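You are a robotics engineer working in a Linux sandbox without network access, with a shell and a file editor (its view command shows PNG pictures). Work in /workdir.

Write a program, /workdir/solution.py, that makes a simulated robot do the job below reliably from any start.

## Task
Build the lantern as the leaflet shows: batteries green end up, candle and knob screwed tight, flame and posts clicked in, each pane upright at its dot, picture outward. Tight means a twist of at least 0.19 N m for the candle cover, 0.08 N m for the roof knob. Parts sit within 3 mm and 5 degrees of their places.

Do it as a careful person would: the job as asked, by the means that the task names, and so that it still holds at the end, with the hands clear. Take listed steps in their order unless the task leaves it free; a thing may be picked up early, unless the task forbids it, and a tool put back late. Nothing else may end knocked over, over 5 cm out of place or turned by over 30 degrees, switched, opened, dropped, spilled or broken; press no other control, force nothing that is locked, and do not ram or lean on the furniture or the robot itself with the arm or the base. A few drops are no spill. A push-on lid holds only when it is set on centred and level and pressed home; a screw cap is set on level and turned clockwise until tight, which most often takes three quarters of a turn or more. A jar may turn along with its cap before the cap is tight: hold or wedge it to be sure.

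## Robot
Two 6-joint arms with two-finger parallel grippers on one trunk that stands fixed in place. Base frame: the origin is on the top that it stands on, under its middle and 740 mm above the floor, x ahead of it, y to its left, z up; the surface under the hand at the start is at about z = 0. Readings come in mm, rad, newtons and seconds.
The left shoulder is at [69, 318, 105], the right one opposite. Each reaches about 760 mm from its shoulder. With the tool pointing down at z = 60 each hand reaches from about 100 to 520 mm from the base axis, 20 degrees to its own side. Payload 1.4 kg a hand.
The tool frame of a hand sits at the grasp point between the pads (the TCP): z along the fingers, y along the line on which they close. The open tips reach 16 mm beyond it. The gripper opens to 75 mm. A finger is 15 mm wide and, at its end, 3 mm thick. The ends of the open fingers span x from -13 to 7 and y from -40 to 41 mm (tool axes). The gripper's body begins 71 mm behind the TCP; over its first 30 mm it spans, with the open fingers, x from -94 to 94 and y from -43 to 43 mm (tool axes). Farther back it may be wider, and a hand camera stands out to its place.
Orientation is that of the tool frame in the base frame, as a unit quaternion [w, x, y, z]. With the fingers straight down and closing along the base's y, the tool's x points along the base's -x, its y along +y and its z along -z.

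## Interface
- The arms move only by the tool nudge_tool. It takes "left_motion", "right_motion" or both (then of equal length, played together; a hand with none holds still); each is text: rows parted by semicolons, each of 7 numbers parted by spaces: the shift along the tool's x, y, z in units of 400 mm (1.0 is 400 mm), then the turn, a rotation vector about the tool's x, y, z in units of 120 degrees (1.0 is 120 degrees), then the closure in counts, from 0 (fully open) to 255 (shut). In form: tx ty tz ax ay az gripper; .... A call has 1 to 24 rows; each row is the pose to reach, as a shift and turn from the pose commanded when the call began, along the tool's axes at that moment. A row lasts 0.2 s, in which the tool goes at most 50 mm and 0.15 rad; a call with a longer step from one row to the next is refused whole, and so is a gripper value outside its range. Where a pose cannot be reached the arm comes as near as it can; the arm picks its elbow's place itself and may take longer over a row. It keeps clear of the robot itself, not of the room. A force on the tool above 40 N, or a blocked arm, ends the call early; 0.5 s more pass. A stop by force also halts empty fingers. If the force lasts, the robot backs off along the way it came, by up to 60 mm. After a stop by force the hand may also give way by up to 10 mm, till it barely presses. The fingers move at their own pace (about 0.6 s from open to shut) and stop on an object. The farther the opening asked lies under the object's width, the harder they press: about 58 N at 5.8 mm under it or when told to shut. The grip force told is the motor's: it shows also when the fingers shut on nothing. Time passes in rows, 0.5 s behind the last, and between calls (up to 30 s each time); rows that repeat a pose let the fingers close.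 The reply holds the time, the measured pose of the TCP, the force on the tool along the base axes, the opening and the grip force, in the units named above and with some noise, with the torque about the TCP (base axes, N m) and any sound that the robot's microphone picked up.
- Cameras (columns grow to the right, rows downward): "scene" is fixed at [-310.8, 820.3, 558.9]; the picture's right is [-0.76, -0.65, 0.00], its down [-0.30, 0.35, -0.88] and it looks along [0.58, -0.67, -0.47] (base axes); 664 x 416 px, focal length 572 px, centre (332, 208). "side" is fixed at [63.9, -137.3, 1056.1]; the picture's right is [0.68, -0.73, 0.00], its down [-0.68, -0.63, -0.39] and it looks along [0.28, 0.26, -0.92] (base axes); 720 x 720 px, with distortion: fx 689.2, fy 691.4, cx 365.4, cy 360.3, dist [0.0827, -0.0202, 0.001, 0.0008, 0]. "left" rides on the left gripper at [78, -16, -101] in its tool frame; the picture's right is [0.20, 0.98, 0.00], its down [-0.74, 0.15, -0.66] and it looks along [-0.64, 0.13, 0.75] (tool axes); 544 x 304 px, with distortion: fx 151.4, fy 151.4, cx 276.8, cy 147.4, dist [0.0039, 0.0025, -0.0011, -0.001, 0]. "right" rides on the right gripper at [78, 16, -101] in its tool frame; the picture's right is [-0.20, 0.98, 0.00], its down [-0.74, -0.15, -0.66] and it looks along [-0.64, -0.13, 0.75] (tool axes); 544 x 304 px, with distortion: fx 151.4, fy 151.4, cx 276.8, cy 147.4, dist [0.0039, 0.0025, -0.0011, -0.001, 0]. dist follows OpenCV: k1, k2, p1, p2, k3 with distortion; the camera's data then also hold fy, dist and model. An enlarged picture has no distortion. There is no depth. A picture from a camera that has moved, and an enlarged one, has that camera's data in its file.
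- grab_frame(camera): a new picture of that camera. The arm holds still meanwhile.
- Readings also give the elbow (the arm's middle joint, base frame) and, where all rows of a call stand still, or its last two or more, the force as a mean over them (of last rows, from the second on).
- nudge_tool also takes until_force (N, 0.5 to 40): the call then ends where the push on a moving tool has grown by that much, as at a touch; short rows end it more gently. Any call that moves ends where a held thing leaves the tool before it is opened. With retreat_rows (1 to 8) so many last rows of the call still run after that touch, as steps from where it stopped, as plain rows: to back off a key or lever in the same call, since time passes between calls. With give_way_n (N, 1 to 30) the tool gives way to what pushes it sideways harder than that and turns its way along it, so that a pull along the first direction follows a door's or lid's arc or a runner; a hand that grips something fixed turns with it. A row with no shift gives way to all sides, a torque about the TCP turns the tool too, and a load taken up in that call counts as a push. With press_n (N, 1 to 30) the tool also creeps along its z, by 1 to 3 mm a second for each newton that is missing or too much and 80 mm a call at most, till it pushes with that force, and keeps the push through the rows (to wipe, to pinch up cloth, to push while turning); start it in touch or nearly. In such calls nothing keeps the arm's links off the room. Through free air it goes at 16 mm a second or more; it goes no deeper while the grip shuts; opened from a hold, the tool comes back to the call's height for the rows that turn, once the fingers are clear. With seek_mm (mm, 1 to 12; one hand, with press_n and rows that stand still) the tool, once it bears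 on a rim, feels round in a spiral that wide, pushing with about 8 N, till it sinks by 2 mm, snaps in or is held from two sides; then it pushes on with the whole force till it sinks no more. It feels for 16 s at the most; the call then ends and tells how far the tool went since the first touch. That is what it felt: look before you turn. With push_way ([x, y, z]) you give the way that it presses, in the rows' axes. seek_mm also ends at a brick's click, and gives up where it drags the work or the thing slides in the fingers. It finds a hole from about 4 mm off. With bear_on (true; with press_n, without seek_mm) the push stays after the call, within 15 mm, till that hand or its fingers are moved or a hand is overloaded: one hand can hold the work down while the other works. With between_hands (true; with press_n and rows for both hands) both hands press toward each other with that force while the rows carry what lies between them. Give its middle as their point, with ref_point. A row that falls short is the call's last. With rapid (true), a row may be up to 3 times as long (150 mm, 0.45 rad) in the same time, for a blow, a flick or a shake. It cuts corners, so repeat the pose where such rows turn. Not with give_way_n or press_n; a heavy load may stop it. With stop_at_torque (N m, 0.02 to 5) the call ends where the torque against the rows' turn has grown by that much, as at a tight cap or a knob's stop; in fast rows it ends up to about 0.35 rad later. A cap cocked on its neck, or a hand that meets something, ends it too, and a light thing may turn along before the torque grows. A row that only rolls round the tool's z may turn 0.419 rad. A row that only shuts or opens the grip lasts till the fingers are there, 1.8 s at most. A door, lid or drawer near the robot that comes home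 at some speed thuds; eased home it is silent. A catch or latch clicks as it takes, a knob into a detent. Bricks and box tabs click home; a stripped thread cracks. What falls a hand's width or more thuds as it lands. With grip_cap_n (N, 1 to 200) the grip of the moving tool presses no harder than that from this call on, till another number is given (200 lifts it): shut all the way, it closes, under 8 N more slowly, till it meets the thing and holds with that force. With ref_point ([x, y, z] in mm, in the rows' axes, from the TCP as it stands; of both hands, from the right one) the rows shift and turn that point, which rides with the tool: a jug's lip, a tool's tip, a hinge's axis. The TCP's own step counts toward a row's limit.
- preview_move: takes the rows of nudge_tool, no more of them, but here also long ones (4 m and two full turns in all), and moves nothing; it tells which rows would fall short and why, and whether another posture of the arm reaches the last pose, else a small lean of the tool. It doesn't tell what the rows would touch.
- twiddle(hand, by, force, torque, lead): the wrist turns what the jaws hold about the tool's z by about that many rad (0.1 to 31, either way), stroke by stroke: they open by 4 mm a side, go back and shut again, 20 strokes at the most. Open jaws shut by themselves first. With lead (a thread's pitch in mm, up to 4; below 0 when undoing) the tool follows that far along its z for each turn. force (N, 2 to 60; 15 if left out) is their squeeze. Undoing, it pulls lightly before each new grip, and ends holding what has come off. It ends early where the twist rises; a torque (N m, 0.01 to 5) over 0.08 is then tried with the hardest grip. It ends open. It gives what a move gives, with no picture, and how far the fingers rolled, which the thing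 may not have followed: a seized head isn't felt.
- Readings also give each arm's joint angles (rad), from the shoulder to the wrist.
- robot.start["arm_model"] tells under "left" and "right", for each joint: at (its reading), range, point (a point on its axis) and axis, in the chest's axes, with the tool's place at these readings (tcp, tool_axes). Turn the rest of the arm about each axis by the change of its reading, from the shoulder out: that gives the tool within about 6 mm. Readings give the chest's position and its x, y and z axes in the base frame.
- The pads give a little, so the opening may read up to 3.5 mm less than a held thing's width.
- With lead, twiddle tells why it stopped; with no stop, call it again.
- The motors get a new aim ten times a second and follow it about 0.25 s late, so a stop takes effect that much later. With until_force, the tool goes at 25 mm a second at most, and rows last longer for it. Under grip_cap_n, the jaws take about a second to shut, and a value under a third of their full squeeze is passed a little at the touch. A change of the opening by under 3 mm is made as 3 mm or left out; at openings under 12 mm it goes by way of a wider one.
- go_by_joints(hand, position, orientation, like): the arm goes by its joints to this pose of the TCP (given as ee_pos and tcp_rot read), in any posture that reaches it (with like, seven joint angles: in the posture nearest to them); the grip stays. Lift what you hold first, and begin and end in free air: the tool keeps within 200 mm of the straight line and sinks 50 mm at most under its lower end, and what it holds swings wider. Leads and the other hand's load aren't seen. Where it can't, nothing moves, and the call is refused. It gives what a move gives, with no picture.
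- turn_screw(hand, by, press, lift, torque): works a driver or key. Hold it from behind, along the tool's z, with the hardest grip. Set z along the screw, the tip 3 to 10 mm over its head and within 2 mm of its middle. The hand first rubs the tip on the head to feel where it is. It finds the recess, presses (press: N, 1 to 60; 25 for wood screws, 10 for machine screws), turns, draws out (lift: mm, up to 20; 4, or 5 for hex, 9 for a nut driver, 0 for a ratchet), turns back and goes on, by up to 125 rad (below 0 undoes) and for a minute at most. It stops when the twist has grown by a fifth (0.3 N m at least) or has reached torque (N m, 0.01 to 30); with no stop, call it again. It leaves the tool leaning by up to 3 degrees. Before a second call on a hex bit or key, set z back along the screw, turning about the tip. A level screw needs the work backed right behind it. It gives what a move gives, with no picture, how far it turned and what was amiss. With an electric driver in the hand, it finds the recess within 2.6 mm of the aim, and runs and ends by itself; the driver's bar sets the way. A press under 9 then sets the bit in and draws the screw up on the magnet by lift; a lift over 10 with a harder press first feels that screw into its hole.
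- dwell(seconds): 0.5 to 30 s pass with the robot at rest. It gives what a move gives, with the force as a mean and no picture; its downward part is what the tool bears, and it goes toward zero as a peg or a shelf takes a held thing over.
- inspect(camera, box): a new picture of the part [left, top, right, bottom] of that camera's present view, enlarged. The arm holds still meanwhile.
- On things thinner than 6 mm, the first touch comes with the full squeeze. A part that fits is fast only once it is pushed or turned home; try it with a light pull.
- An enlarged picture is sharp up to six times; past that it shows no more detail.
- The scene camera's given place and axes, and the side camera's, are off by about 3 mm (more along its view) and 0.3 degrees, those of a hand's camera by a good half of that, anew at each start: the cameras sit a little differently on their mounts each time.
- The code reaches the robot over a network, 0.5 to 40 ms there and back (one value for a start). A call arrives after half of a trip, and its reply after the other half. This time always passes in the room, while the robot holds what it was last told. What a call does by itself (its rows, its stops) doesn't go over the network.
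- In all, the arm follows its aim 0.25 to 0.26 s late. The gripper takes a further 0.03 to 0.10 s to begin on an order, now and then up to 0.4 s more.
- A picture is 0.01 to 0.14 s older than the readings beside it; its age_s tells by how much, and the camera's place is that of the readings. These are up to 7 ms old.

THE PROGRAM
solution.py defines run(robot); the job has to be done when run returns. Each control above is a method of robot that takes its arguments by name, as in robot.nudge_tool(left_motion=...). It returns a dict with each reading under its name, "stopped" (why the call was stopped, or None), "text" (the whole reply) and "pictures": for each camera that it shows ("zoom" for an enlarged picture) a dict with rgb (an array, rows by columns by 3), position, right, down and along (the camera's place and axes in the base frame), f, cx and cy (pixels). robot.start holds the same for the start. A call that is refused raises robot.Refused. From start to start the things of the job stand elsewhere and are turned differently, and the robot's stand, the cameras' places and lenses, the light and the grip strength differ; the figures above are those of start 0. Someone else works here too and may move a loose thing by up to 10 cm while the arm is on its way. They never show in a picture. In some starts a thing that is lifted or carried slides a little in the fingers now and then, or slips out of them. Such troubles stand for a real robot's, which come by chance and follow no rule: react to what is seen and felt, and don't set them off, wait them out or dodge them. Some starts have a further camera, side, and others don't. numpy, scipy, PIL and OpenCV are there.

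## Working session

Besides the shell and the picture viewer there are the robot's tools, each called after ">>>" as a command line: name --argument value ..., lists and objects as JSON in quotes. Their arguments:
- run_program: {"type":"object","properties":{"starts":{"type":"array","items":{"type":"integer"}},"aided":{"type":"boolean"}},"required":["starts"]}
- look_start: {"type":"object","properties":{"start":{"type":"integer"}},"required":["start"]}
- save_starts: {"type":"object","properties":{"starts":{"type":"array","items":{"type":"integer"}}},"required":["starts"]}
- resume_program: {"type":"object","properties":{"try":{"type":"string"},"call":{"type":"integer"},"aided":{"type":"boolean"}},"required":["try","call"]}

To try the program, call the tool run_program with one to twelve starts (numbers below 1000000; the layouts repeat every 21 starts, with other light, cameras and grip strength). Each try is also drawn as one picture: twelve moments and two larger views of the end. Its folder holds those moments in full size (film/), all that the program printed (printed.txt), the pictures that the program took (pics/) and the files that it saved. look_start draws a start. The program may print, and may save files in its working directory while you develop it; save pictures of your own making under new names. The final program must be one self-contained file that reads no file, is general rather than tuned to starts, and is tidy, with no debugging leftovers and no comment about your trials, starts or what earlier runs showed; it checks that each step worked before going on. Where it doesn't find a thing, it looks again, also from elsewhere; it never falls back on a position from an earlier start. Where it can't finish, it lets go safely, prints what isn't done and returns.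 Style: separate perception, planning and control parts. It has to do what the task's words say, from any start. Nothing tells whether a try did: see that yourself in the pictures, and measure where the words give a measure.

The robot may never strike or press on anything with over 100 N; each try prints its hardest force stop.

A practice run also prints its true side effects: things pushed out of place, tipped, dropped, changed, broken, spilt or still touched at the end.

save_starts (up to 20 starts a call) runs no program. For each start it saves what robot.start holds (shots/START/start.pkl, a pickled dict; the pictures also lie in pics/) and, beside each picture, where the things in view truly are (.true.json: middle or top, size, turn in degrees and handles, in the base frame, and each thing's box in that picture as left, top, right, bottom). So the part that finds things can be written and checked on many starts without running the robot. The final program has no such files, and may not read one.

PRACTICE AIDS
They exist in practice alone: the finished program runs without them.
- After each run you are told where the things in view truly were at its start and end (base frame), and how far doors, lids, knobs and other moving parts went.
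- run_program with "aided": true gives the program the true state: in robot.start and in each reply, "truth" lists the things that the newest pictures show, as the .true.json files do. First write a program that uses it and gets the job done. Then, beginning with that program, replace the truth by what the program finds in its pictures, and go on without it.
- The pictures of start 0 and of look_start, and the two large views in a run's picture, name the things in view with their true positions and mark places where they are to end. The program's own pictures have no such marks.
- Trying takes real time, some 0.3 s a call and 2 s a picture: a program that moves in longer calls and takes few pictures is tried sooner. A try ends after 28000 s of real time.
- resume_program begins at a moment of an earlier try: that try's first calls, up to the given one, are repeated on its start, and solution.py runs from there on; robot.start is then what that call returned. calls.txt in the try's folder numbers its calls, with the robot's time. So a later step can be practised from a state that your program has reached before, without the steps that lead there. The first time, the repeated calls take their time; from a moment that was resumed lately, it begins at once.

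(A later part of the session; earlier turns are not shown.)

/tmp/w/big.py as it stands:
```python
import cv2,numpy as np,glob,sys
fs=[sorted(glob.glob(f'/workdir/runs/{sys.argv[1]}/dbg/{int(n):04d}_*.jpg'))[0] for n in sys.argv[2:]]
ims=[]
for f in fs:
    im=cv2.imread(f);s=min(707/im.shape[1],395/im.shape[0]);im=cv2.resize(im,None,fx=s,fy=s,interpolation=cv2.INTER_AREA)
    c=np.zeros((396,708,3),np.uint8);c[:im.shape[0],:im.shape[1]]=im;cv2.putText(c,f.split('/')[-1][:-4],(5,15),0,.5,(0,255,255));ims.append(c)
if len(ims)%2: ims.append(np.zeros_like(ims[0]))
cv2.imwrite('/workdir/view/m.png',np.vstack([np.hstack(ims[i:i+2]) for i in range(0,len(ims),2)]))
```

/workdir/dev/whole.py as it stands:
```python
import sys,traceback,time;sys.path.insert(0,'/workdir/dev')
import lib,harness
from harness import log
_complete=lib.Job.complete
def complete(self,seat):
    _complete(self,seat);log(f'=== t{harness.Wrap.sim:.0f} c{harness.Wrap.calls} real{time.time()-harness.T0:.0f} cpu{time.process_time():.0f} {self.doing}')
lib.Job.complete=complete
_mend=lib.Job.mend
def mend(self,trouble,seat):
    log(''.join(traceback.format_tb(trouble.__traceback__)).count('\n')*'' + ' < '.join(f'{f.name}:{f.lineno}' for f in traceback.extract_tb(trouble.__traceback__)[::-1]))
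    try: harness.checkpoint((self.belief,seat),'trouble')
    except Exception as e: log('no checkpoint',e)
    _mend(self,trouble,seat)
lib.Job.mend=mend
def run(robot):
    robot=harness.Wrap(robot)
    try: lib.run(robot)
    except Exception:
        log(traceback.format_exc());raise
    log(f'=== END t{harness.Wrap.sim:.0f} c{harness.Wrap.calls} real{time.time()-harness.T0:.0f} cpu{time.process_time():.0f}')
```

View /workdir/runs/066_start223/film.png

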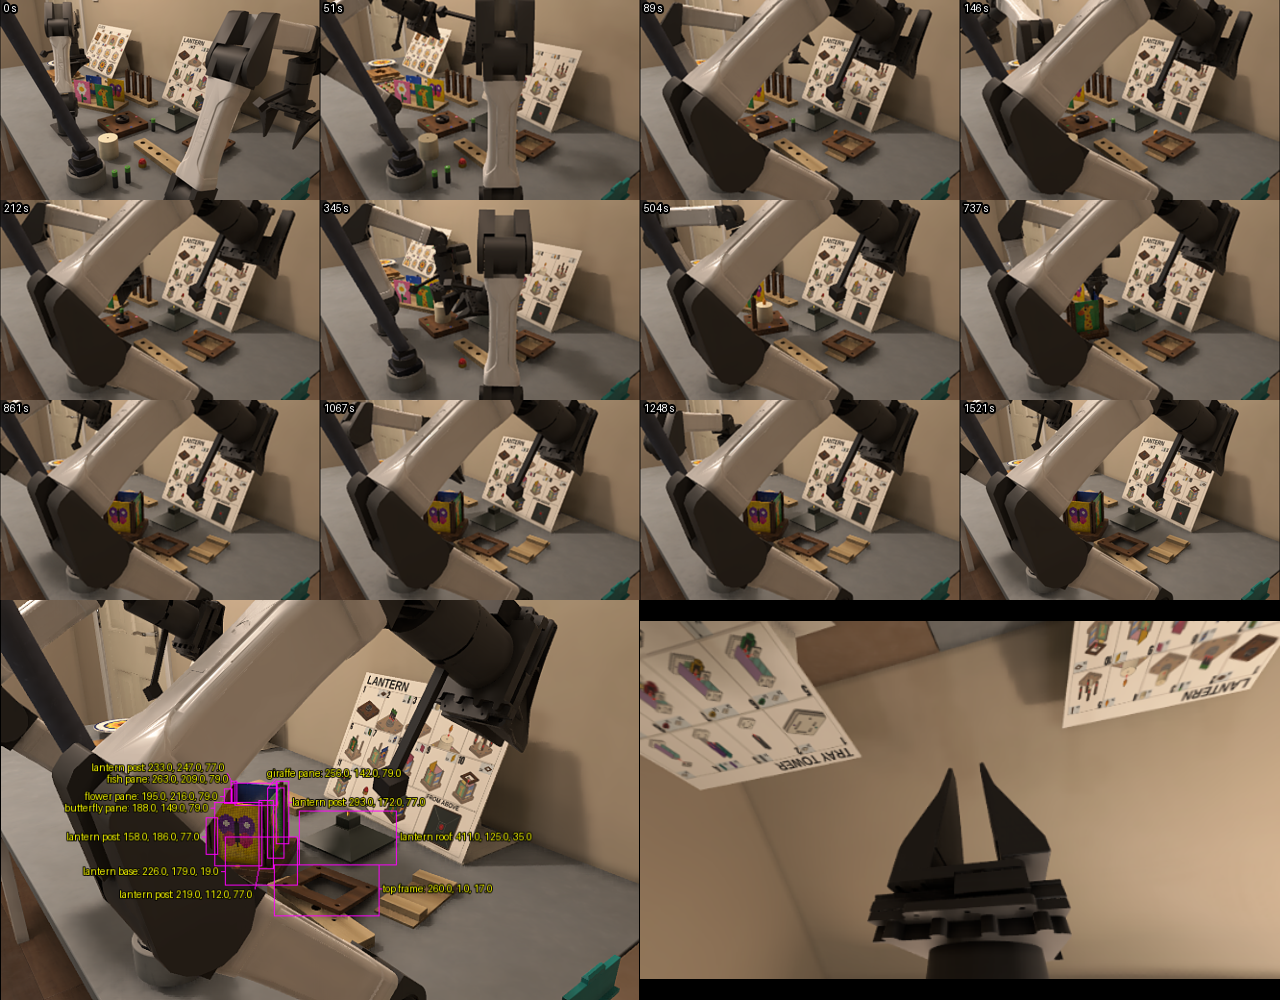

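```bash
cd /workdir && ls runs/066_start223 runs/066_start223/film && grep -n "left the tool\|leaves\|slip\|thud" runs/066_start223/calls.txt | head; grep -n "left the tool\|leaves\|slip\|thud" runs/066_start224/calls.txt | head; head -3 runs/066_start223/calls.txt; cat src/h_find.py
```

```text
runs/066_start223:
calls.txt
film
film.png
pics
printed.txt
solution.py

runs/066_start223/film:
00_0s.png
01_51s.png
02_89s.png
03_146s.png
04_212s.png
05_345s.png
06_504s.png
07_737s.png
08_861s.png
09_1067s.png
10_1248s.png
11_1521s.png
1 0.8 s go_by_joints
2 4.3 s nudge_tool
3 5.1 s go_by_joints


# ============================================================================
# Perception: finding things
# ============================================================================

def lying(kind, roll=0.0):
    """A kind on its side, with its middle over the origin."""
    T = turn_y(math.pi / 2) @ turn_z(roll) @ shift(0, 0, -kind.middle[2])
    return shift(0, 0, -apply(T, kind.points)[:, 2].min()) @ T


def on_axis(*heights):
    return np.outer(heights, UP)


class Quarry:
    """How to look for a kind: how many there are, the material that some of its points show, the pitch
    of the search, how it may rest at first and after a fall, and the parts (kind, pose) that it holds."""

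    def __init__(self, count, material, keys, pitch, rests=(shift(),), falls=(), load=(), lean=0.002, rise=0.15):
        self.count, self.material, self.keys, self.pitch = count, MATERIAL_INDEX[material], keys, pitch
        self.rests, self.falls, self.load, self.lean, self.rise = list(rests), list(falls), list(load), lean, rise


PANE_SLOTS = {"green": (60, -40), "blue": (-60, 40), "pink": (-60, -40), "yellow": (60, 40)}
QUARRIES = {
    BASE: Quarry(1, "brown", ring(55, BASE_TOP, count=8), 6),
    ROOF: Quarry(1, "slate", ring(38, 28, count=6), 6),
    FRAME: Quarry(1, "brown", ring(55, 8, count=8), 6, [shift(z=18)], [shift()]),
    COVER: Quarry(1, "wax", on_axis(31, 50), 5, falls=[lying(COVER)]),
    PANE_RACK: Quarry(1, "wood", ring(45, 14, count=8), 9, load=[(PANES[c], shift(x, y, 5)) for c, (x, y) in PANE_SLOTS.items()]),
    POST_RACK: Quarry(1, "wood", ring(22, 19, count=6), 5, load=[(POST, shift(x, 0, 19)) for x in (-78, -26, 26, 78)]),
    BATTERY: Quarry(3, "lime", on_axis(44), 2.5, falls=[lying(BATTERY), shift(z=5)]),
    FLAME: Quarry(1, "orange", on_axis(17), 2.5, [lying(FLAME), shift(z=8)], lean=0.03, rise=3),
    KNOB: Quarry(1, "red", on_axis(18), 3, [shift(z=6), lying(KNOB)], rise=8),
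    BAR: Quarry(0, "wood", ring(15, 17, count=4), 7),
    POST: Quarry(0, "brown", on_axis(25, 50, 75, 100), 3.5, [shift(z=19)], [lying(POST), shift(z=12)], lean=0.04),
}
LANDMARKS = (BASE, ROOF, FRAME, COVER, PANE_RACK, POST_RACK)
LEDGES = (BASE, COVER, BAR, PANE_RACK, POST_RACK)
TABLE_RANGE = ((20, 550), (-660, 660))
TABLE_SPOTS = box_corners(range(60, 540, 30), range(-630, 631, 30), (10,))
LEAFLET_SPOTS = box_corners(range(470, 690, 6), range(-450, 450, 6), (0,))
LEAFLET_REST = turn_z(-math.pi / 2) @ turn_x(-0.425)


class Finder:
    """Searches undistorted pictures for things, enters them in the belief and keeps count of their sightings."""

    def __init__(self, belief, eyes):
        self.belief, self.eyes = belief, eyes
        self.paper, self.covered = np.zeros(len(LEAFLET_SPOTS)), np.zeros(len(TABLE_SPOTS))
        self.settled = False

    # ---- what is known

    def loose(self, kind=None):
        """The things that stand on the table by themselves, the surest first."""
        things = [t for t in self.belief.things if t.parent is None and t.kind in QUARRIES and kind in (None, t.kind) and not t.lost]
        return sorted(things, key=lambda t: -self.merit(t))

    def merit(self, thing):
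        return sum(np.clip(quality - 0.42, -0.15, 0.5) * min(count / 30, 1) for _, quality, count in thing.sightings)

    def sure(self, thing):
        """Whether a thing has shown well from different sides."""
        eyes = np.array([eye for eye, quality, _ in thing.sightings if quality > 0.56]).reshape(-1, 3)
        rays = unit(eyes - apply(self.belief.frame(thing), thing.kind.middle))
        return len(rays) > 1 and (rays @ rays.T).min() < 0.96 and self.merit(thing) > 0.55

    def missing(self):
        return [kind for kind, quarry in QUARRIES.items() if sum(self.sure(t) for t in self.loose(kind)) < quarry.count]

    def overlaps(self, thing, share=0.3):
        """Whether a better known thing takes up the same room."""
        points = apply(self.belief.frame(thing), 0.7 * thing.kind.points + 0.3 * thing.kind.middle)
        for other in self.belief.things:
            root, alike = root_of(other), other.kind is thing.kind
            if root is thing or root.lost or root.parent is not None:
                continue
            if self.merit(root) >= self.merit(thing) if alike else root.kind in LANDMARKS and self.sure(root):
                local = apply(inverse(self.belief.frame(other)), points)
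                depth = np.min([solid.distance(local) for solid in other.kind.shape.solids], axis=0)
                if (depth < (9 if alike else -1)).mean() > share:
                    return True
        return False

    # ---- sighting known things

    def fit(self, colours, things):
        """Fits things, with all that they carry. Gives the fit, its gain, and for each thing its quality and its count of edges."""
        parts = [t for t in self.belief.things if root_of(t) in things]
        fit, K = self.eyes.fit(colours.view, parts)
        counts = np.array([[count * (root_of(t) is thing) for t, count in zip(parts, fit.counts)] for thing in things])
        plausible = fit.x @ fit.x < 24 + 5 * len(parts)
        return fit, K, plausible * (counts @ fit.quality) / np.maximum(counts.sum(1), 14), counts.sum(1)

    def note(self, colours, thing, quality, count):
        thing.sightings.append((self.eyes.eye(colours.view.camera)[:3, 3], quality, count))
        trace("sight", thing.kind.name, round(quality, 2), count, self.belief.frame(thing)[:3, 3])
        if quality >= 0.5:
            for part in self.belief.family(thing):
                colours.sighted.append(part)
                if quality > 0.6 and root_of(part).kind is not BASE or len(self.belief.family(thing)) == 1:
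                    self.orient(colours, part)

    def sight(self, colours, thing, least):
        """Fits one thing to a picture and notes how well it showed. Tells whether that was this well."""
        fit, K, (quality,), (count,) = self.fit(colours, [thing])
        if count < 14 * len(fit.counts) or quality < least and not thing.sightings:
            return False
        if quality >= least:
            beyond_doubt = thing.kind in LANDMARKS and quality > 0.72 and count > 60 and fit.x @ fit.x < 12 + 4 * len(fit.counts)
            self.eyes.accept(fit, K, None if beyond_doubt else self.belief.family(thing))
        self.note(colours, thing, quality, count)
        return quality >= least

    def in_view(self, colours, thing):
        parts = self.belief.family(thing)
        points = np.vstack([apply(self.belief.frame(t), t.kind.points[::3]) for t in parts])
        local = apply(inverse(self.eyes.eye(colours.view.camera)), points)
        return (colours.view.inside(colours.view.project(local)) & self.eyes.sees(colours.view.camera, points, parts)).mean() > 0.25

    def take_bearings(self, colours):
        """Corrects the camera's pose by the known landmarks that agree with each other; gives these."""
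        things = [t for t in self.loose() if t.kind in LANDMARKS and self.merit(t) > 0.2 and self.in_view(colours, t)]
        while things:
            fit, K, quality, counts = self.fit(colours, things)
            trace("bearings", "", [t.kind.name for t in things], quality * 100, counts, round(float(fit.x @ fit.x), 1))
            if quality.min() > 0.52 and np.dot(quality - 0.45, counts) > 18:
                self.eyes.accept(fit, K)
                for sighting in zip(things, quality, counts):
                    self.note(colours, *sighting)
                break
            del things[quality.argmin()]
        return things

    def tones_at(self, colours, thing, points):
        """The tones at those of a thing's points that a picture shows."""
        camera, points = colours.view.camera, apply(self.belief.frame(thing), points)
        pixels = colours.view.project(apply(inverse(self.eyes.eye(camera)), points[self.eyes.sees(camera, points, [thing])]))
        return sample(colours.tones, pixels[colours.view.inside(pixels)])

    def orient(self, colours, thing):
        """Turns a thing where its outline cannot tell.

        The base goes by its dots, the frame by its stand, a pane by its picture and a fallen cover by its mouth.
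        """
        camera, kind, T = colours.view.camera, thing.kind, self.belief.frame(thing)
        back = inverse(self.eyes.eye(camera))
        _, face, end = unit(inverse(back @ T)[:3, 3] - kind.middle)
        if kind is BASE:
            dots = apply(T, [(x * DOT_REACH, y * DOT_REACH, BASE_TOP) for x, y in SIDES.values()])
            for k, colour in enumerate(SIDES):
                thing.votes += np.roll(np.nan_to_num(colours.at(MATERIAL_INDEX[colour], apply(back, dots))), -k)
        elif kind is FRAME:
            for k in (0, 1):
                ledges = apply(T @ turn_z(k * math.pi / 2), box_corners(range(-24, 25, 12), (-70, 70), (-14,)))
                thing.votes[k] += np.nansum(colours.at(MATERIAL_INDEX["wood"], apply(back, ledges[self.eyes.sees(camera, ledges)])))
        elif kind in PANES.values():
            hues = self.tones_at(colours, thing, box_corners(range(-30, 31, 5), (math.copysign(1.5, face),), range(24, 90, 5)))[:, 1:]
            if abs(face) > 0.3 and len(hues) > 150:
                variety = np.mean(np.linalg.norm(hues - np.median(hues, axis=0), axis=1) > 0.3)
                trace("face", kind.name, round(face, 2), round(variety, 2))
                thing.votes[0 if (variety > 0.2) == (face < 0) else 2] += abs(face)
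        elif kind is COVER and tilt_of(T) > 0.7:
            shades = self.tones_at(colours, thing, np.vstack([ring(r, kind.high[2] * (end > 0)) for r in (8, 15, 22)]))[:, 0]
            if abs(end) > 0.3 and len(shades) > 30:
                trace("mouth", kind.name, round(end, 2), round(shades.std(), 2))
                thing.votes[0 if (shades.std() > 0.08) == (end < 0) else 2] += abs(end)
        k = int(thing.votes.argmax())
        self.belief.turn(thing, about(kind.middle, turn_x(k * math.pi / 2)) if kind is COVER else turn_z(k * math.pi / 2))
        thing.votes = np.roll(thing.votes, -k)

    # ---- searching

    def explained(self, colours, kind, keys):
        """Which sets of key points show something of the same colour that has been sighted in this picture."""
        back = inverse(self.eyes.eye(colours.view.camera))
        bodies = [(back @ self.belief.frame(t), t.kind.shape.solids, 2.0) for t in colours.sighted
                  if t in self.belief.things and QUARRIES[kind].material in t.kind.shape.samples[:, 18:]]
        return hidden(3 * apply(back, keys.reshape(-1, 3)), bodies).reshape(keys.shape[:2]).mean(1) > 0.6

    def candidates(self, colours, kind, load, grounds):
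        """The likeliest poses of a kind with its load, the best first. A ground is an outline (x and y ranges) and a way to rest there."""
        quarry, eye = QUARRIES[kind], self.eyes.eye(colours.view.camera)
        found = []
        for outline, rest in grounds:
            spots = box_corners(*(np.arange(low, high, quarry.pitch) for low, high in outline), (0,))
            level, keys = abs(rest[2, 2]) > 0.999, apply(rest, quarry.keys)
            count = 1 if level else int(2 * np.abs(keys[:, 0]).max() / quarry.pitch) + 1
            ways = np.array([apply(turn_z(k * 2 * math.pi / count), keys) for k in range(count)])
            like = np.array([colours.at(quarry.material, apply(inverse(eye), spots[:, None] + way)) for way in ways])
            like = np.nan_to_num(like, nan=0.1).mean(2)
            likely = np.argsort(-like.max(0))[:min(3000, (like.max(0) > 0.12).sum())]
            likely = likely[~self.explained(colours, kind, spots[likely, None] + ways[like.argmax(0)[likely]])]
            if len(likely):
                folds = 1 if not level or any(k in PANES.values() for k, _ in load) else 4 if kind is BASE else kind.folds or np.inf
                parts = [(k, rest @ T) for k, T in [(kind, shift())] + load]
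                scores, yaws = hunches(colours, eye, parts, spots[likely], quarry.pitch, 2 * math.pi / folds)
                found += [(score, standing(*spot, yaw) @ rest) for score, spot, yaw in zip(scores, spots[likely], yaws) if score > 0.3]
        best = []
        for score, T in sorted(found, key=lambda pair: -pair[0]):
            if all(norm(T[:3, 3] - other[:3, 3]) > max(4 * quarry.pitch, 0.4 * kind.radius) for other in best):
                best.append(T)
                trace("hunch", kind.name, round(score, 2), T[:3, 3])
                if len(best) > quarry.count + 1:
                    break
        return best

    def try_at(self, colours, thing, T):
        """Puts a thing where a camera seems to show it, as unsure as that camera's pose is. Tells whether it fits there."""
        belief, quarry, middle = self.belief, QUARRIES[thing.kind], apply(T, thing.kind.middle)
        camera = belief.cameras[colours.view.camera]
        if self.explained(colours, thing.kind, apply(T, quarry.keys)[None])[0]:
            return False
        belief.put(thing, T, spreads(300, quarry.rise, quarry.lean, 1), axes=shift(*middle))
        ray = along(middle - belief.frame(camera)[:3, 3], middle)
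        belief.pin(thing, camera, ray, vec(0.7 * quarry.pitch, 0.7 * quarry.pitch, *[np.inf] * 4))
        reach = np.linalg.norm((apply(T, thing.kind.points) - middle)[:, :2], axis=1).max()
        belief.pin(thing, camera, shift(*middle), vec(*[np.inf] * 5, min(quarry.pitch / reach, 0.25)))
        return not self.overlaps(thing) and self.sight(colours, thing, 0.58)

    def discover(self, colours, kind):
        """Enters the things of a kind that a picture shows."""
        belief, quarry = self.belief, QUARRIES[kind]
        for T in self.candidates(colours, kind, quarry.load, [(TABLE_RANGE, rest) for rest in quarry.rests]):
            thing = belief.add(kind, T, spreads())
            for part, local in quarry.load:
                lean = vec(0.6, 0.6, 0.3, 0.02, 0.02, 0.02) if part is POST else vec(0.6, 0.6, 0.3, 0.05, 0.003, 0.008)
                belief.add(part, T @ local, lean, thing, T @ local).votes[0] = 0.7
            if not self.try_at(colours, thing, T):
                belief.drop(thing)

    def tops(self, thing):
        """Where a lost thing may rest: the table and, for a slim thing, the tops of flat ones. Gives heights and outlines."""
        yield 0.0, [(low - 80, high + 80) for low, high in TABLE_RANGE]
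        for other in self.belief.things:
            if thing.kind.radius < 15 and other.kind in LEDGES and root_of(other).parent is None and not root_of(other).lost:
                corners = apply(self.belief.frame(other), other.kind.shape.solids[0].corners)
                yield corners[:, 2].max() + 1, list(zip(corners.min(0), corners.max(0)))[:2]

    def relocate(self, colours, thing, reach):
        """Searches a picture for a lost thing, this far round its last place."""
        belief, quarry, last = self.belief, QUARRIES[thing.kind], self.belief.frame(thing)
        load, grounds = [(t.kind, inverse(last) @ belief.frame(t)) for t in belief.family(thing)[1:]], []
        for height, extent in self.tops(thing):
            outline = [(max(c - reach, low), min(c + reach, high)) for c, (low, high) in zip(last[:2, 3], extent)]
            if all(low < high for low, high in outline):
                grounds += [(outline, shift(z=height) @ rest) for rest in quarry.rests + quarry.falls]
        for T in self.candidates(colours, thing.kind, load, grounds):
            for k in range(4 if thing.kind is BASE else 1):
                before = belief.snapshot()
                thing.sightings, thing.votes = [], np.zeros(4)
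                if self.try_at(colours, thing, T @ turn_z(k * math.pi / 2)):
                    thing.lost = False
                    return
                belief.restore(before)

    def take_grey(self, view):
        """Learns the colour that the table top has for a camera."""
        points = box_corners(range(60, 540, 10), range(-400, 500, 10), (0,))
        pixels = view.project(apply(inverse(self.eyes.eye(view.camera)), points[self.eyes.sees(view.camera, points)]))
        lens = self.eyes.lenses[view.camera]
        lens.table = np.vstack([lens.table, sample(view.rgb, pixels[view.inside(pixels)])])
        if len(lens.table) > 30:
            view.grey = lens.grey = np.log(np.median(lens.table, axis=0) + 8)

    def scan(self, view, reach=0.0):
        """Takes in one picture: sights what is known, gives up what does not show, and searches for what is wanted."""
        if not self.settled:
            self.take_grey(view)
        colours, eye = Colours(view), self.eyes.eye(view.camera)
        done = self.take_bearings(colours)
        for group in (LANDMARKS, [kind for kind in QUARRIES if kind not in LANDMARKS]):
            for thing in self.loose():
                if thing.kind in group and thing not in done and self.in_view(colours, thing):
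                    unreal = not self.sight(colours, thing, 0.5) and self.merit(thing) < 0.08
                    if self.settled:
                        thing.lost = unreal and thing.kind is not BAR
                    elif unreal or self.overlaps(thing):
                        self.belief.drop(thing)
            for kind in group:
                if not self.settled and (kind in self.missing() or kind is BAR):
                    self.discover(colours, kind)
        for thing in self.belief.things:
            if thing.lost and reach:
                self.relocate(colours, thing, reach)
        if not self.settled:
            self.paper += hunches(colours, eye, [(LEAFLET, LEAFLET_REST)], LEAFLET_SPOTS, 14, 0)[0]
        sharpness = np.minimum(450 / np.linalg.norm(TABLE_SPOTS - eye[:3, 3], axis=1), 1) ** 2
        self.covered += self.eyes.sees(view.camera, TABLE_SPOTS) * sharpness

    def rest(self, thing):
        """Takes in what a thing that has been found rests on."""
        belief, kind, T = self.belief, thing.kind, self.belief.frame(thing)
        middle, toppled = apply(T, kind.middle), tilt_of(T) > 0.7
        if kind is FRAME and T[2, 3] > 9:
            stands = [t for t in belief.things if t.kind is STAND] or [belief.add(STAND, shift(), spreads())]
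            belief.put(stands[0], flattened(T), spreads(1, 0.1, 0.002, 0.01))
        elif toppled and not self.on_bar(thing):
            place = standing(*middle[:2], 0, math.atan2(T[1, 2], T[0, 2])) @ lying(kind)
            belief.put(thing, place, spreads(2, 0.4, 0.04, 0.06), axes=shift(*middle))
        elif kind is KNOB and not toppled and T[2, 3] < BASE_TOP - 2:
            belief.put(thing, standing(*T[:2, 3], BAR.high[2] * self.on_bar(thing)), spreads(2.5, 0.6, 0.004, 0.01))

    def on_bar(self, thing):
        """Tells by its place and its height whether a thing rests on a bar; if not, bars are moved off its place."""
        belief, T = self.belief, self.belief.frame(thing)
        middle, low = apply(T, thing.kind.middle), apply(T, thing.kind.points)[:, 2].min()
        offsets = {bar: apply(inverse(belief.frame(bar)), middle)[:2] for bar in self.loose(BAR)}
        over = any((np.abs(offset) < BAR.high[:2]).all() for offset in offsets.values())
        doubt = belief.doubt(thing, None, middle)[2] + 1.5
        if (3 if over else -3) + (low ** 2 - (low - BAR.high[2]) ** 2) / (2 * doubt ** 2) > 0:
            return True
        for bar, offset in offsets.items():
            depth = BAR.high[:2] + thing.kind.radius + 1 - np.abs(offset)
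            if depth.min() > 0:
                bar.local = bar.local @ shift(*-np.sign(offset) * depth * (depth == depth.min()))
        return False

    def settle(self):
        """Ends the survey: keeps the best of each kind, and sets up the obstacles round the kit."""
        belief = self.belief
        for kind, quarry in QUARRIES.items():
            for k, thing in enumerate(self.loose(kind)):
                if self.merit(thing) < 0.3 or self.overlaps(thing, 0.04) if kind is BAR else k >= quarry.count:
                    belief.drop(thing)
        for thing in self.loose():
            self.rest(thing)
        ys = np.concatenate([apply(belief.frame(t), t.kind.corners)[:, 1] for t in self.loose() if t.kind is not BAR])
        low, high = ys.min(), ys.max()
        among = (LEAFLET_SPOTS[:, 1] > low) & (LEAFLET_SPOTS[:, 1] < high)
        sheet = apply(shift(*LEAFLET_SPOTS[np.argmax(self.paper * among)]) @ LEAFLET_REST, LEAFLET.corners * (1.04, 1, 1.02))
        belief.fixtures = FIXTURES + [Solid(np.vstack([sheet - (10, 0, 0), sheet * (0, 1, 1) + (720, 0, 0)]))]
        for (edge, way), (gap, top) in itertools.product(((low, -1), (high, 1)), ((45, 45), (140, 230))):
            belief.fixtures.append(Solid(box_corners((130, 720), (edge + way * gap, way * 1500), (0, top))))
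        self.settled = True
```

```bash
cd /workdir && cat dev/around.py dev/big.py; ls runs/066_start223/pics | wc -l; ls runs/066_start223/pics | grep png | tail -1100 | head -5; awk '$2>780 && $2<870' runs/066_start223/calls.txt | tr '\n' ';' | cut -c1-3000; cat dev/drop.py; cat dev/harness.py
```

```text
import sys,glob,os,cv2,numpy as np
A=[]
for a in sys.argv[1:]:
    r,lo,hi=a.split(':');z=[f for _,f in sorted((int(os.path.basename(f).split('_')[0]),f) for f in glob.glob(f'/workdir/runs/{r}/pics/*_zoom.png'))]
    c=[int(l.split()[0]) for l in open(f'/workdir/runs/{r}/calls.txt') if 'inspect' in l];print(r,len(z),len(c))
    for n,f in zip(c,z):
        if int(lo)<=n<=int(hi):
            i=cv2.resize(cv2.imread(f)[::-1,::-1].copy(),(400,224),interpolation=cv2.INTER_AREA);cv2.putText(i,f'{r[-3:]} c{n}',(4,18),0,0.6,(0,255,255),2);A.append(i)
A+=[A[0]*0]*(-len(A)%4);cv2.imwrite('/workdir/view/m.png',np.vstack([np.hstack(A[k:k+4]) for k in range(0,len(A),4)]));print(len(A))
import sys,glob,os,cv2,numpy as np
def files(r):
    z=[f for _,f in sorted((int(os.path.basename(f).split('_')[0]),f) for f in glob.glob(f'/workdir/runs/{r}/pics/*_zoom.png'))]
    c=[int(l.split()[0]) for l in open(f'/workdir/runs/{r}/calls.txt') if 'inspect' in l]
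    return dict(zip(c,z))
if __name__=='__main__':
    r=sys.argv[1];F=files(r);A=[]
    for n in sys.argv[2:]:
        i=cv2.resize(cv2.imread(F[int(n)])[::-1,::-1].copy(),(544,304));cv2.putText(i,n,(4,18),0,0.6,(0,255,255),2);A.append(i);print(n,F[int(n)])
    A+=[A[0]*0]*(-len(A)%3);cv2.imwrite('/workdir/view/m.png',np.vstack([np.hstack(A[k:k+3]) for k in range(0,len(A),3)]))
2920
1341_zoom.png
1342_zoom.png
1343_zoom.png
1344_zoom.png
1345_zoom.png
938 784.0 s nudge_tool;939 785.9 s nudge_tool;940 785.9 s inspect;941 786.7 s nudge_tool;942 786.7 s inspect;943 787.9 s nudge_tool;944 787.9 s inspect;945 789.1 s nudge_tool;946 789.1 s inspect;947 790.0 s nudge_tool;948 793.8 s nudge_tool;949 794.5 s nudge_tool;950 795.4 s nudge_tool;951 797.4 s nudge_tool;952 797.4 s inspect;953 797.4 s inspect;954 802.7 s nudge_tool;955 802.7 s inspect;956 803.5 s nudge_tool;957 803.5 s inspect;958 804.7 s nudge_tool;959 804.7 s inspect;960 805.8 s nudge_tool;961 805.9 s inspect;962 806.8 s nudge_tool;963 808.4 s nudge_tool;964 808.4 s inspect;965 811.6 s nudge_tool;966 811.6 s inspect;967 814.5 s nudge_tool;968 814.6 s inspect;969 815.7 s nudge_tool;970 815.7 s inspect;971 816.0 s inspect;972 817.1 s nudge_tool;973 817.1 s inspect;974 817.2 s inspect;975 819.0 s nudge_tool;976 819.0 s inspect;977 819.2 s inspect;978 821.0 s nudge_tool;979 821.0 s inspect;980 821.1 s inspect;981 823.0 s nudge_tool;982 823.0 s inspect;983 823.1 s inspect;984 824.9 s nudge_tool;985 825.0 s inspect;986 825.1 s inspect;987 827.1 s nudge_tool;988 828.4 s nudge_tool;989 829.4 s nudge_tool;990 829.4 s inspect;991 829.6 s inspect;992 830.4 s nudge_tool;993 831.3 s nudge_tool;994 833.0 s nudge_tool;995 833.1 s inspect;996 833.2 s inspect;997 836.1 s nudge_tool;998 839.1 s nudge_tool;999 839.1 s inspect;1000 839.9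 s nudge_tool;1001 839.9 s inspect;1002 840.8 s nudge_tool;1003 840.9 s inspect;1004 842.2 s nudge_tool;1005 842.2 s inspect;1006 843.7 s nudge_tool;1007 845.2 s nudge_tool;1008 845.3 s inspect;1009 847.5 s nudge_tool;1010 848.5 s nudge_tool;1011 849.3 s nudge_tool;1012 850.0 s go_by_joints;1013 852.2 s nudge_tool;1014 852.2 s inspect;1015 852.2 s inspect;1016 852.2 s inspect;1017 852.2 s inspect;1018 852.3 s inspect;1019 852.3 s inspect;1020 852.3 s inspect;1021 852.3 s inspect;1022 852.4 s inspect;1023 854.1 s nudge_tool;1024 856.6 s nudge_tool;1025 856.6 s inspect;1026 856.7 s inspect;1027 856.7 s inspect;1028 856.7 s inspect;1029 856.7 s inspect;1030 856.8 s inspect;1031 856.8 s inspect;1032 856.8 s inspect;1033 856.8 s inspect;1034 860.7 s nudge_tool;1035 861.5 s nudge_tool;1036 861.5 s inspect;1037 861.5 s inspect;1038 861.5 s inspect;1039 861.5 s inspect;1040 862.4 s inspect;1041 862.4 s inspect;1042 862.5 s inspect;1043 862.5 s inspect;1044 864.2 s nudge_tool;1045 868.1 s nudge_tool;1046 868.1 s inspect;1047 868.2 s inspect;1048 868.2 s inspect;1049 868.2 s inspect;1050 868.2 s inspect;1051 868.2 s inspect;1052 868.3 s inspect;1053 868.3 s inspect;1054 868.3 s inspect;
import os,sys
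exec(open('/workdir/dev/whole.py').read())
import numpy as np
PLANS=eval(open('/workdir/dev/drops.txt').read())
PLAN=list(PLANS.get(int(os.getcwd().split('start')[-1]),[]))
def due(thing,phase):
    for p in PLAN:
        if thing and p[0] in thing.kind.name and p[1]==phase:
            PLAN.remove(p);log('     TROUBLE FORCED DROP',p);return True
def drop(arms,hand):
    arms.set_opening(hand,min(arms.belief.opening[hand]+8,75));arms.set_opening(hand,0)
_take_up=lib.Worker.take_up
def take_up(self,thing,hand,grip):
    if due(thing,'stay'):
        self.take_hold(thing,hand,grip);self.arms.set_opening(hand,min(self.belief.opening[hand]+8,75));self.lift(hand,40);self.arms.set_opening(hand,0)
    if due(thing,'end'): raise SystemExit
    if due(thing,'low'):
        self.take_hold(thing,hand,grip);self.arms.line(hand,lib.shift(0,0,7)@self.belief.frame(hand));drop(self.arms,hand)
    _take_up(self,thing,hand,grip)
    if due(thing,'lift'): drop(self.arms,hand)
lib.Worker.take_up=take_up
_follow=lib.Arms.follow
def follow(self,hand,path,*a,**k):
    if due(self.belief.held(hand),'carry'):
        _follow(self,hand,[(self.belief.posture(hand)+path[0])/2],*a,**k);drop(self,hand)
    _follow(self,hand,path,*a,**k)
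lib.Arms.follow=follow
_aim=lib.Worker.aim
def aim(self,thing,seat,mouth):
    if due(thing,'seat'): drop(self.arms,thing.parent)
    return _aim(self,thing,seat,mouth)
lib.Worker.aim=aim
ONLY=[p for p in PLAN if isinstance(p,str)];PLAN=[p for p in PLAN if not isinstance(p,str)]
_steps=lib.leaflet_steps
def steps(base):
    for s in _steps(base):
        if not ONLY or any(o in s.name for o in ONLY): yield s
lib.leaflet_steps=steps
"""dev: logging wrappers, checkpoints"""
import os,pickle,time,sys,copy
import numpy as np,cv2
import lib
from draw import draw
np.set_printoptions(precision=2,suppress=True,linewidth=220)
LOG=open('log.txt','a');T0=time.time()
def log(*a):
    print(*a,file=LOG);LOG.flush()
class Wrap:
    calls=0;sim=0
    def __init__(s,r,n=0): s.r=r;s.start=r.start;s.Refused=r.Refused;Wrap.calls=n;s.truth=None
    def __getattr__(s,name):
        f=getattr(s.r,name)
        def g(**k):
            Wrap.calls+=1
            out=f(**k)
            if out.get('truth'): s.truth=out['truth']
            if 'time_s' in out: Wrap.sim=out['time_s']
            if name not in('inspect','grab_frame'):
                h=k.get('hand') or ('left' if 'left_motion' in k else 'right');rows=k.get(h+'_motion','').count(';')+1
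                txt=' | '.join(l for l in out['text'].split('\n') if l.strip() and not l.startswith(('stops so far','left_','right_','time_s','chest','left joints','right joints')))
                log(f"  c{Wrap.calls} t{Wrap.sim:.1f} {name} {h} rows{rows}",{a:b for a,b in k.items() if a not in('left_motion','right_motion','hand','position','orientation')} or '','pos',out[h+'_ee_pos'],'F',out[h+'_force'],'M',out[h+'_ft_torque'],'w',out[h+'_width'],out[h+'_grip_force'],'STOP '+out['stopped'] if out['stopped'] else '',txt[:400])
            return out
        return g
lib.trace=lambda *a:log('    ',*[np.array(x) if isinstance(x,tuple) else x for x in a])
KEEP=[];SAVE={'views':False,'pics':True}
_fit=lib.Eyes.fit;_study=lib.Eyes.study;N=[0];FITS=[]
def fit(self,view,things):
    f,K=_fit(self,view,things);FITS.append((f,list(things)));return f,K
def study(self,view,things,*a,**k):
    FITS.clear();out=_study(self,view,things,*a,**k)
    if FITS:
        N[0]+=1;f,th=FITS[-1];name=f'{Wrap.calls:04d}_{N[0]:03d}'
        log(f'  v{name} {view.camera} f{view.focal[0]:.0f}',' '.join(f'{t.kind.name}:{s:.2f}' for t,s in out.items()),'n',FITS[0][0].counts,'chi %.1f'%(f.x@f.x))
        if SAVE['pics']:
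            os.makedirs('dbg',exist_ok=True);ims=[draw(g,1.3)[0] for g in([FITS[0][0]])];cv2.imwrite(f'dbg/{name}.jpg',ims[0])
        if SAVE['views']:
            os.makedirs('views',exist_ok=True);f,th=FITS[0];v=copy.copy(view);v.rgb=v.rgb.astype(np.uint8)
            pickle.dump((v,[(t.kind.name,T,s,c,sc) for t,T,s,c,sc in zip(th,f.places(f.x),f.support,f.counts,f.screens(f.x))]),open(f'views/{name}.pkl','wb'))
    return out
lib.Eyes.fit=fit;lib.Eyes.study=study

# ---- checkpoints
import io
def _kinds():
    K={k.name:k for k in vars(lib).values() if isinstance(k,lib.Kind)};K.update({k.name:k for k in lib.PANES.values()})
    K.update({f'finger{s}':k for s,k in lib.FINGER_KINDS.items()});return K
class _P(pickle.Pickler):
    def persistent_id(s,o):
        if isinstance(o,lib.Kind): return next(n for n,k in s.K.items() if k is o)
        if isinstance(o,Wrap): return '#robot'
class _U(pickle.Unpickler):
    def persistent_load(s,n): return s.robot if n=='#robot' else s.K[n]
def checkpoint(state,label):
    os.makedirs('cp',exist_ok=True)
    with open(f'cp/{Wrap.calls}.pkl','wb') as f:
        p=_P(f);p.K=_kinds();p.dump(state)
    log(f'=== CP {Wrap.calls} t{Wrap.sim:.0f} real{time.time()-T0:.0f} cpu{time.process_time():.0f} {label}')
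def load(path,robot=None):
    u=_U(open(path,'rb'));u.K=_kinds();u.robot=robot;return u.load()
def resumed(robot):
    """state from dev/resume.txt ('run call') if this is a resumed try"""
    if robot.start.get('time_s',1)==0: return None
    run,call=open('/workdir/dev/resume.txt').read().split()[:2];Wrap.calls=int(call)
    log('RESUMED',run,call);return load(f'/workdir/runs/{run}/cp/{call}.pkl',robot)
_play=lib.Arms.play
def play(self,hand,aims,*a,**k):
    out=_play(self,hand,aims,*a,**k);F=lib.arm_foot(hand)
    LAG.append((hand,self.aim[hand]-self.belief.q[hand]));return out
LAG=[];lib.Arms.play=play
```

```bash
cd /workdir && python dev/around.py 066_start223:999:1033
```

```text
066_start223 1456 1456
24
```

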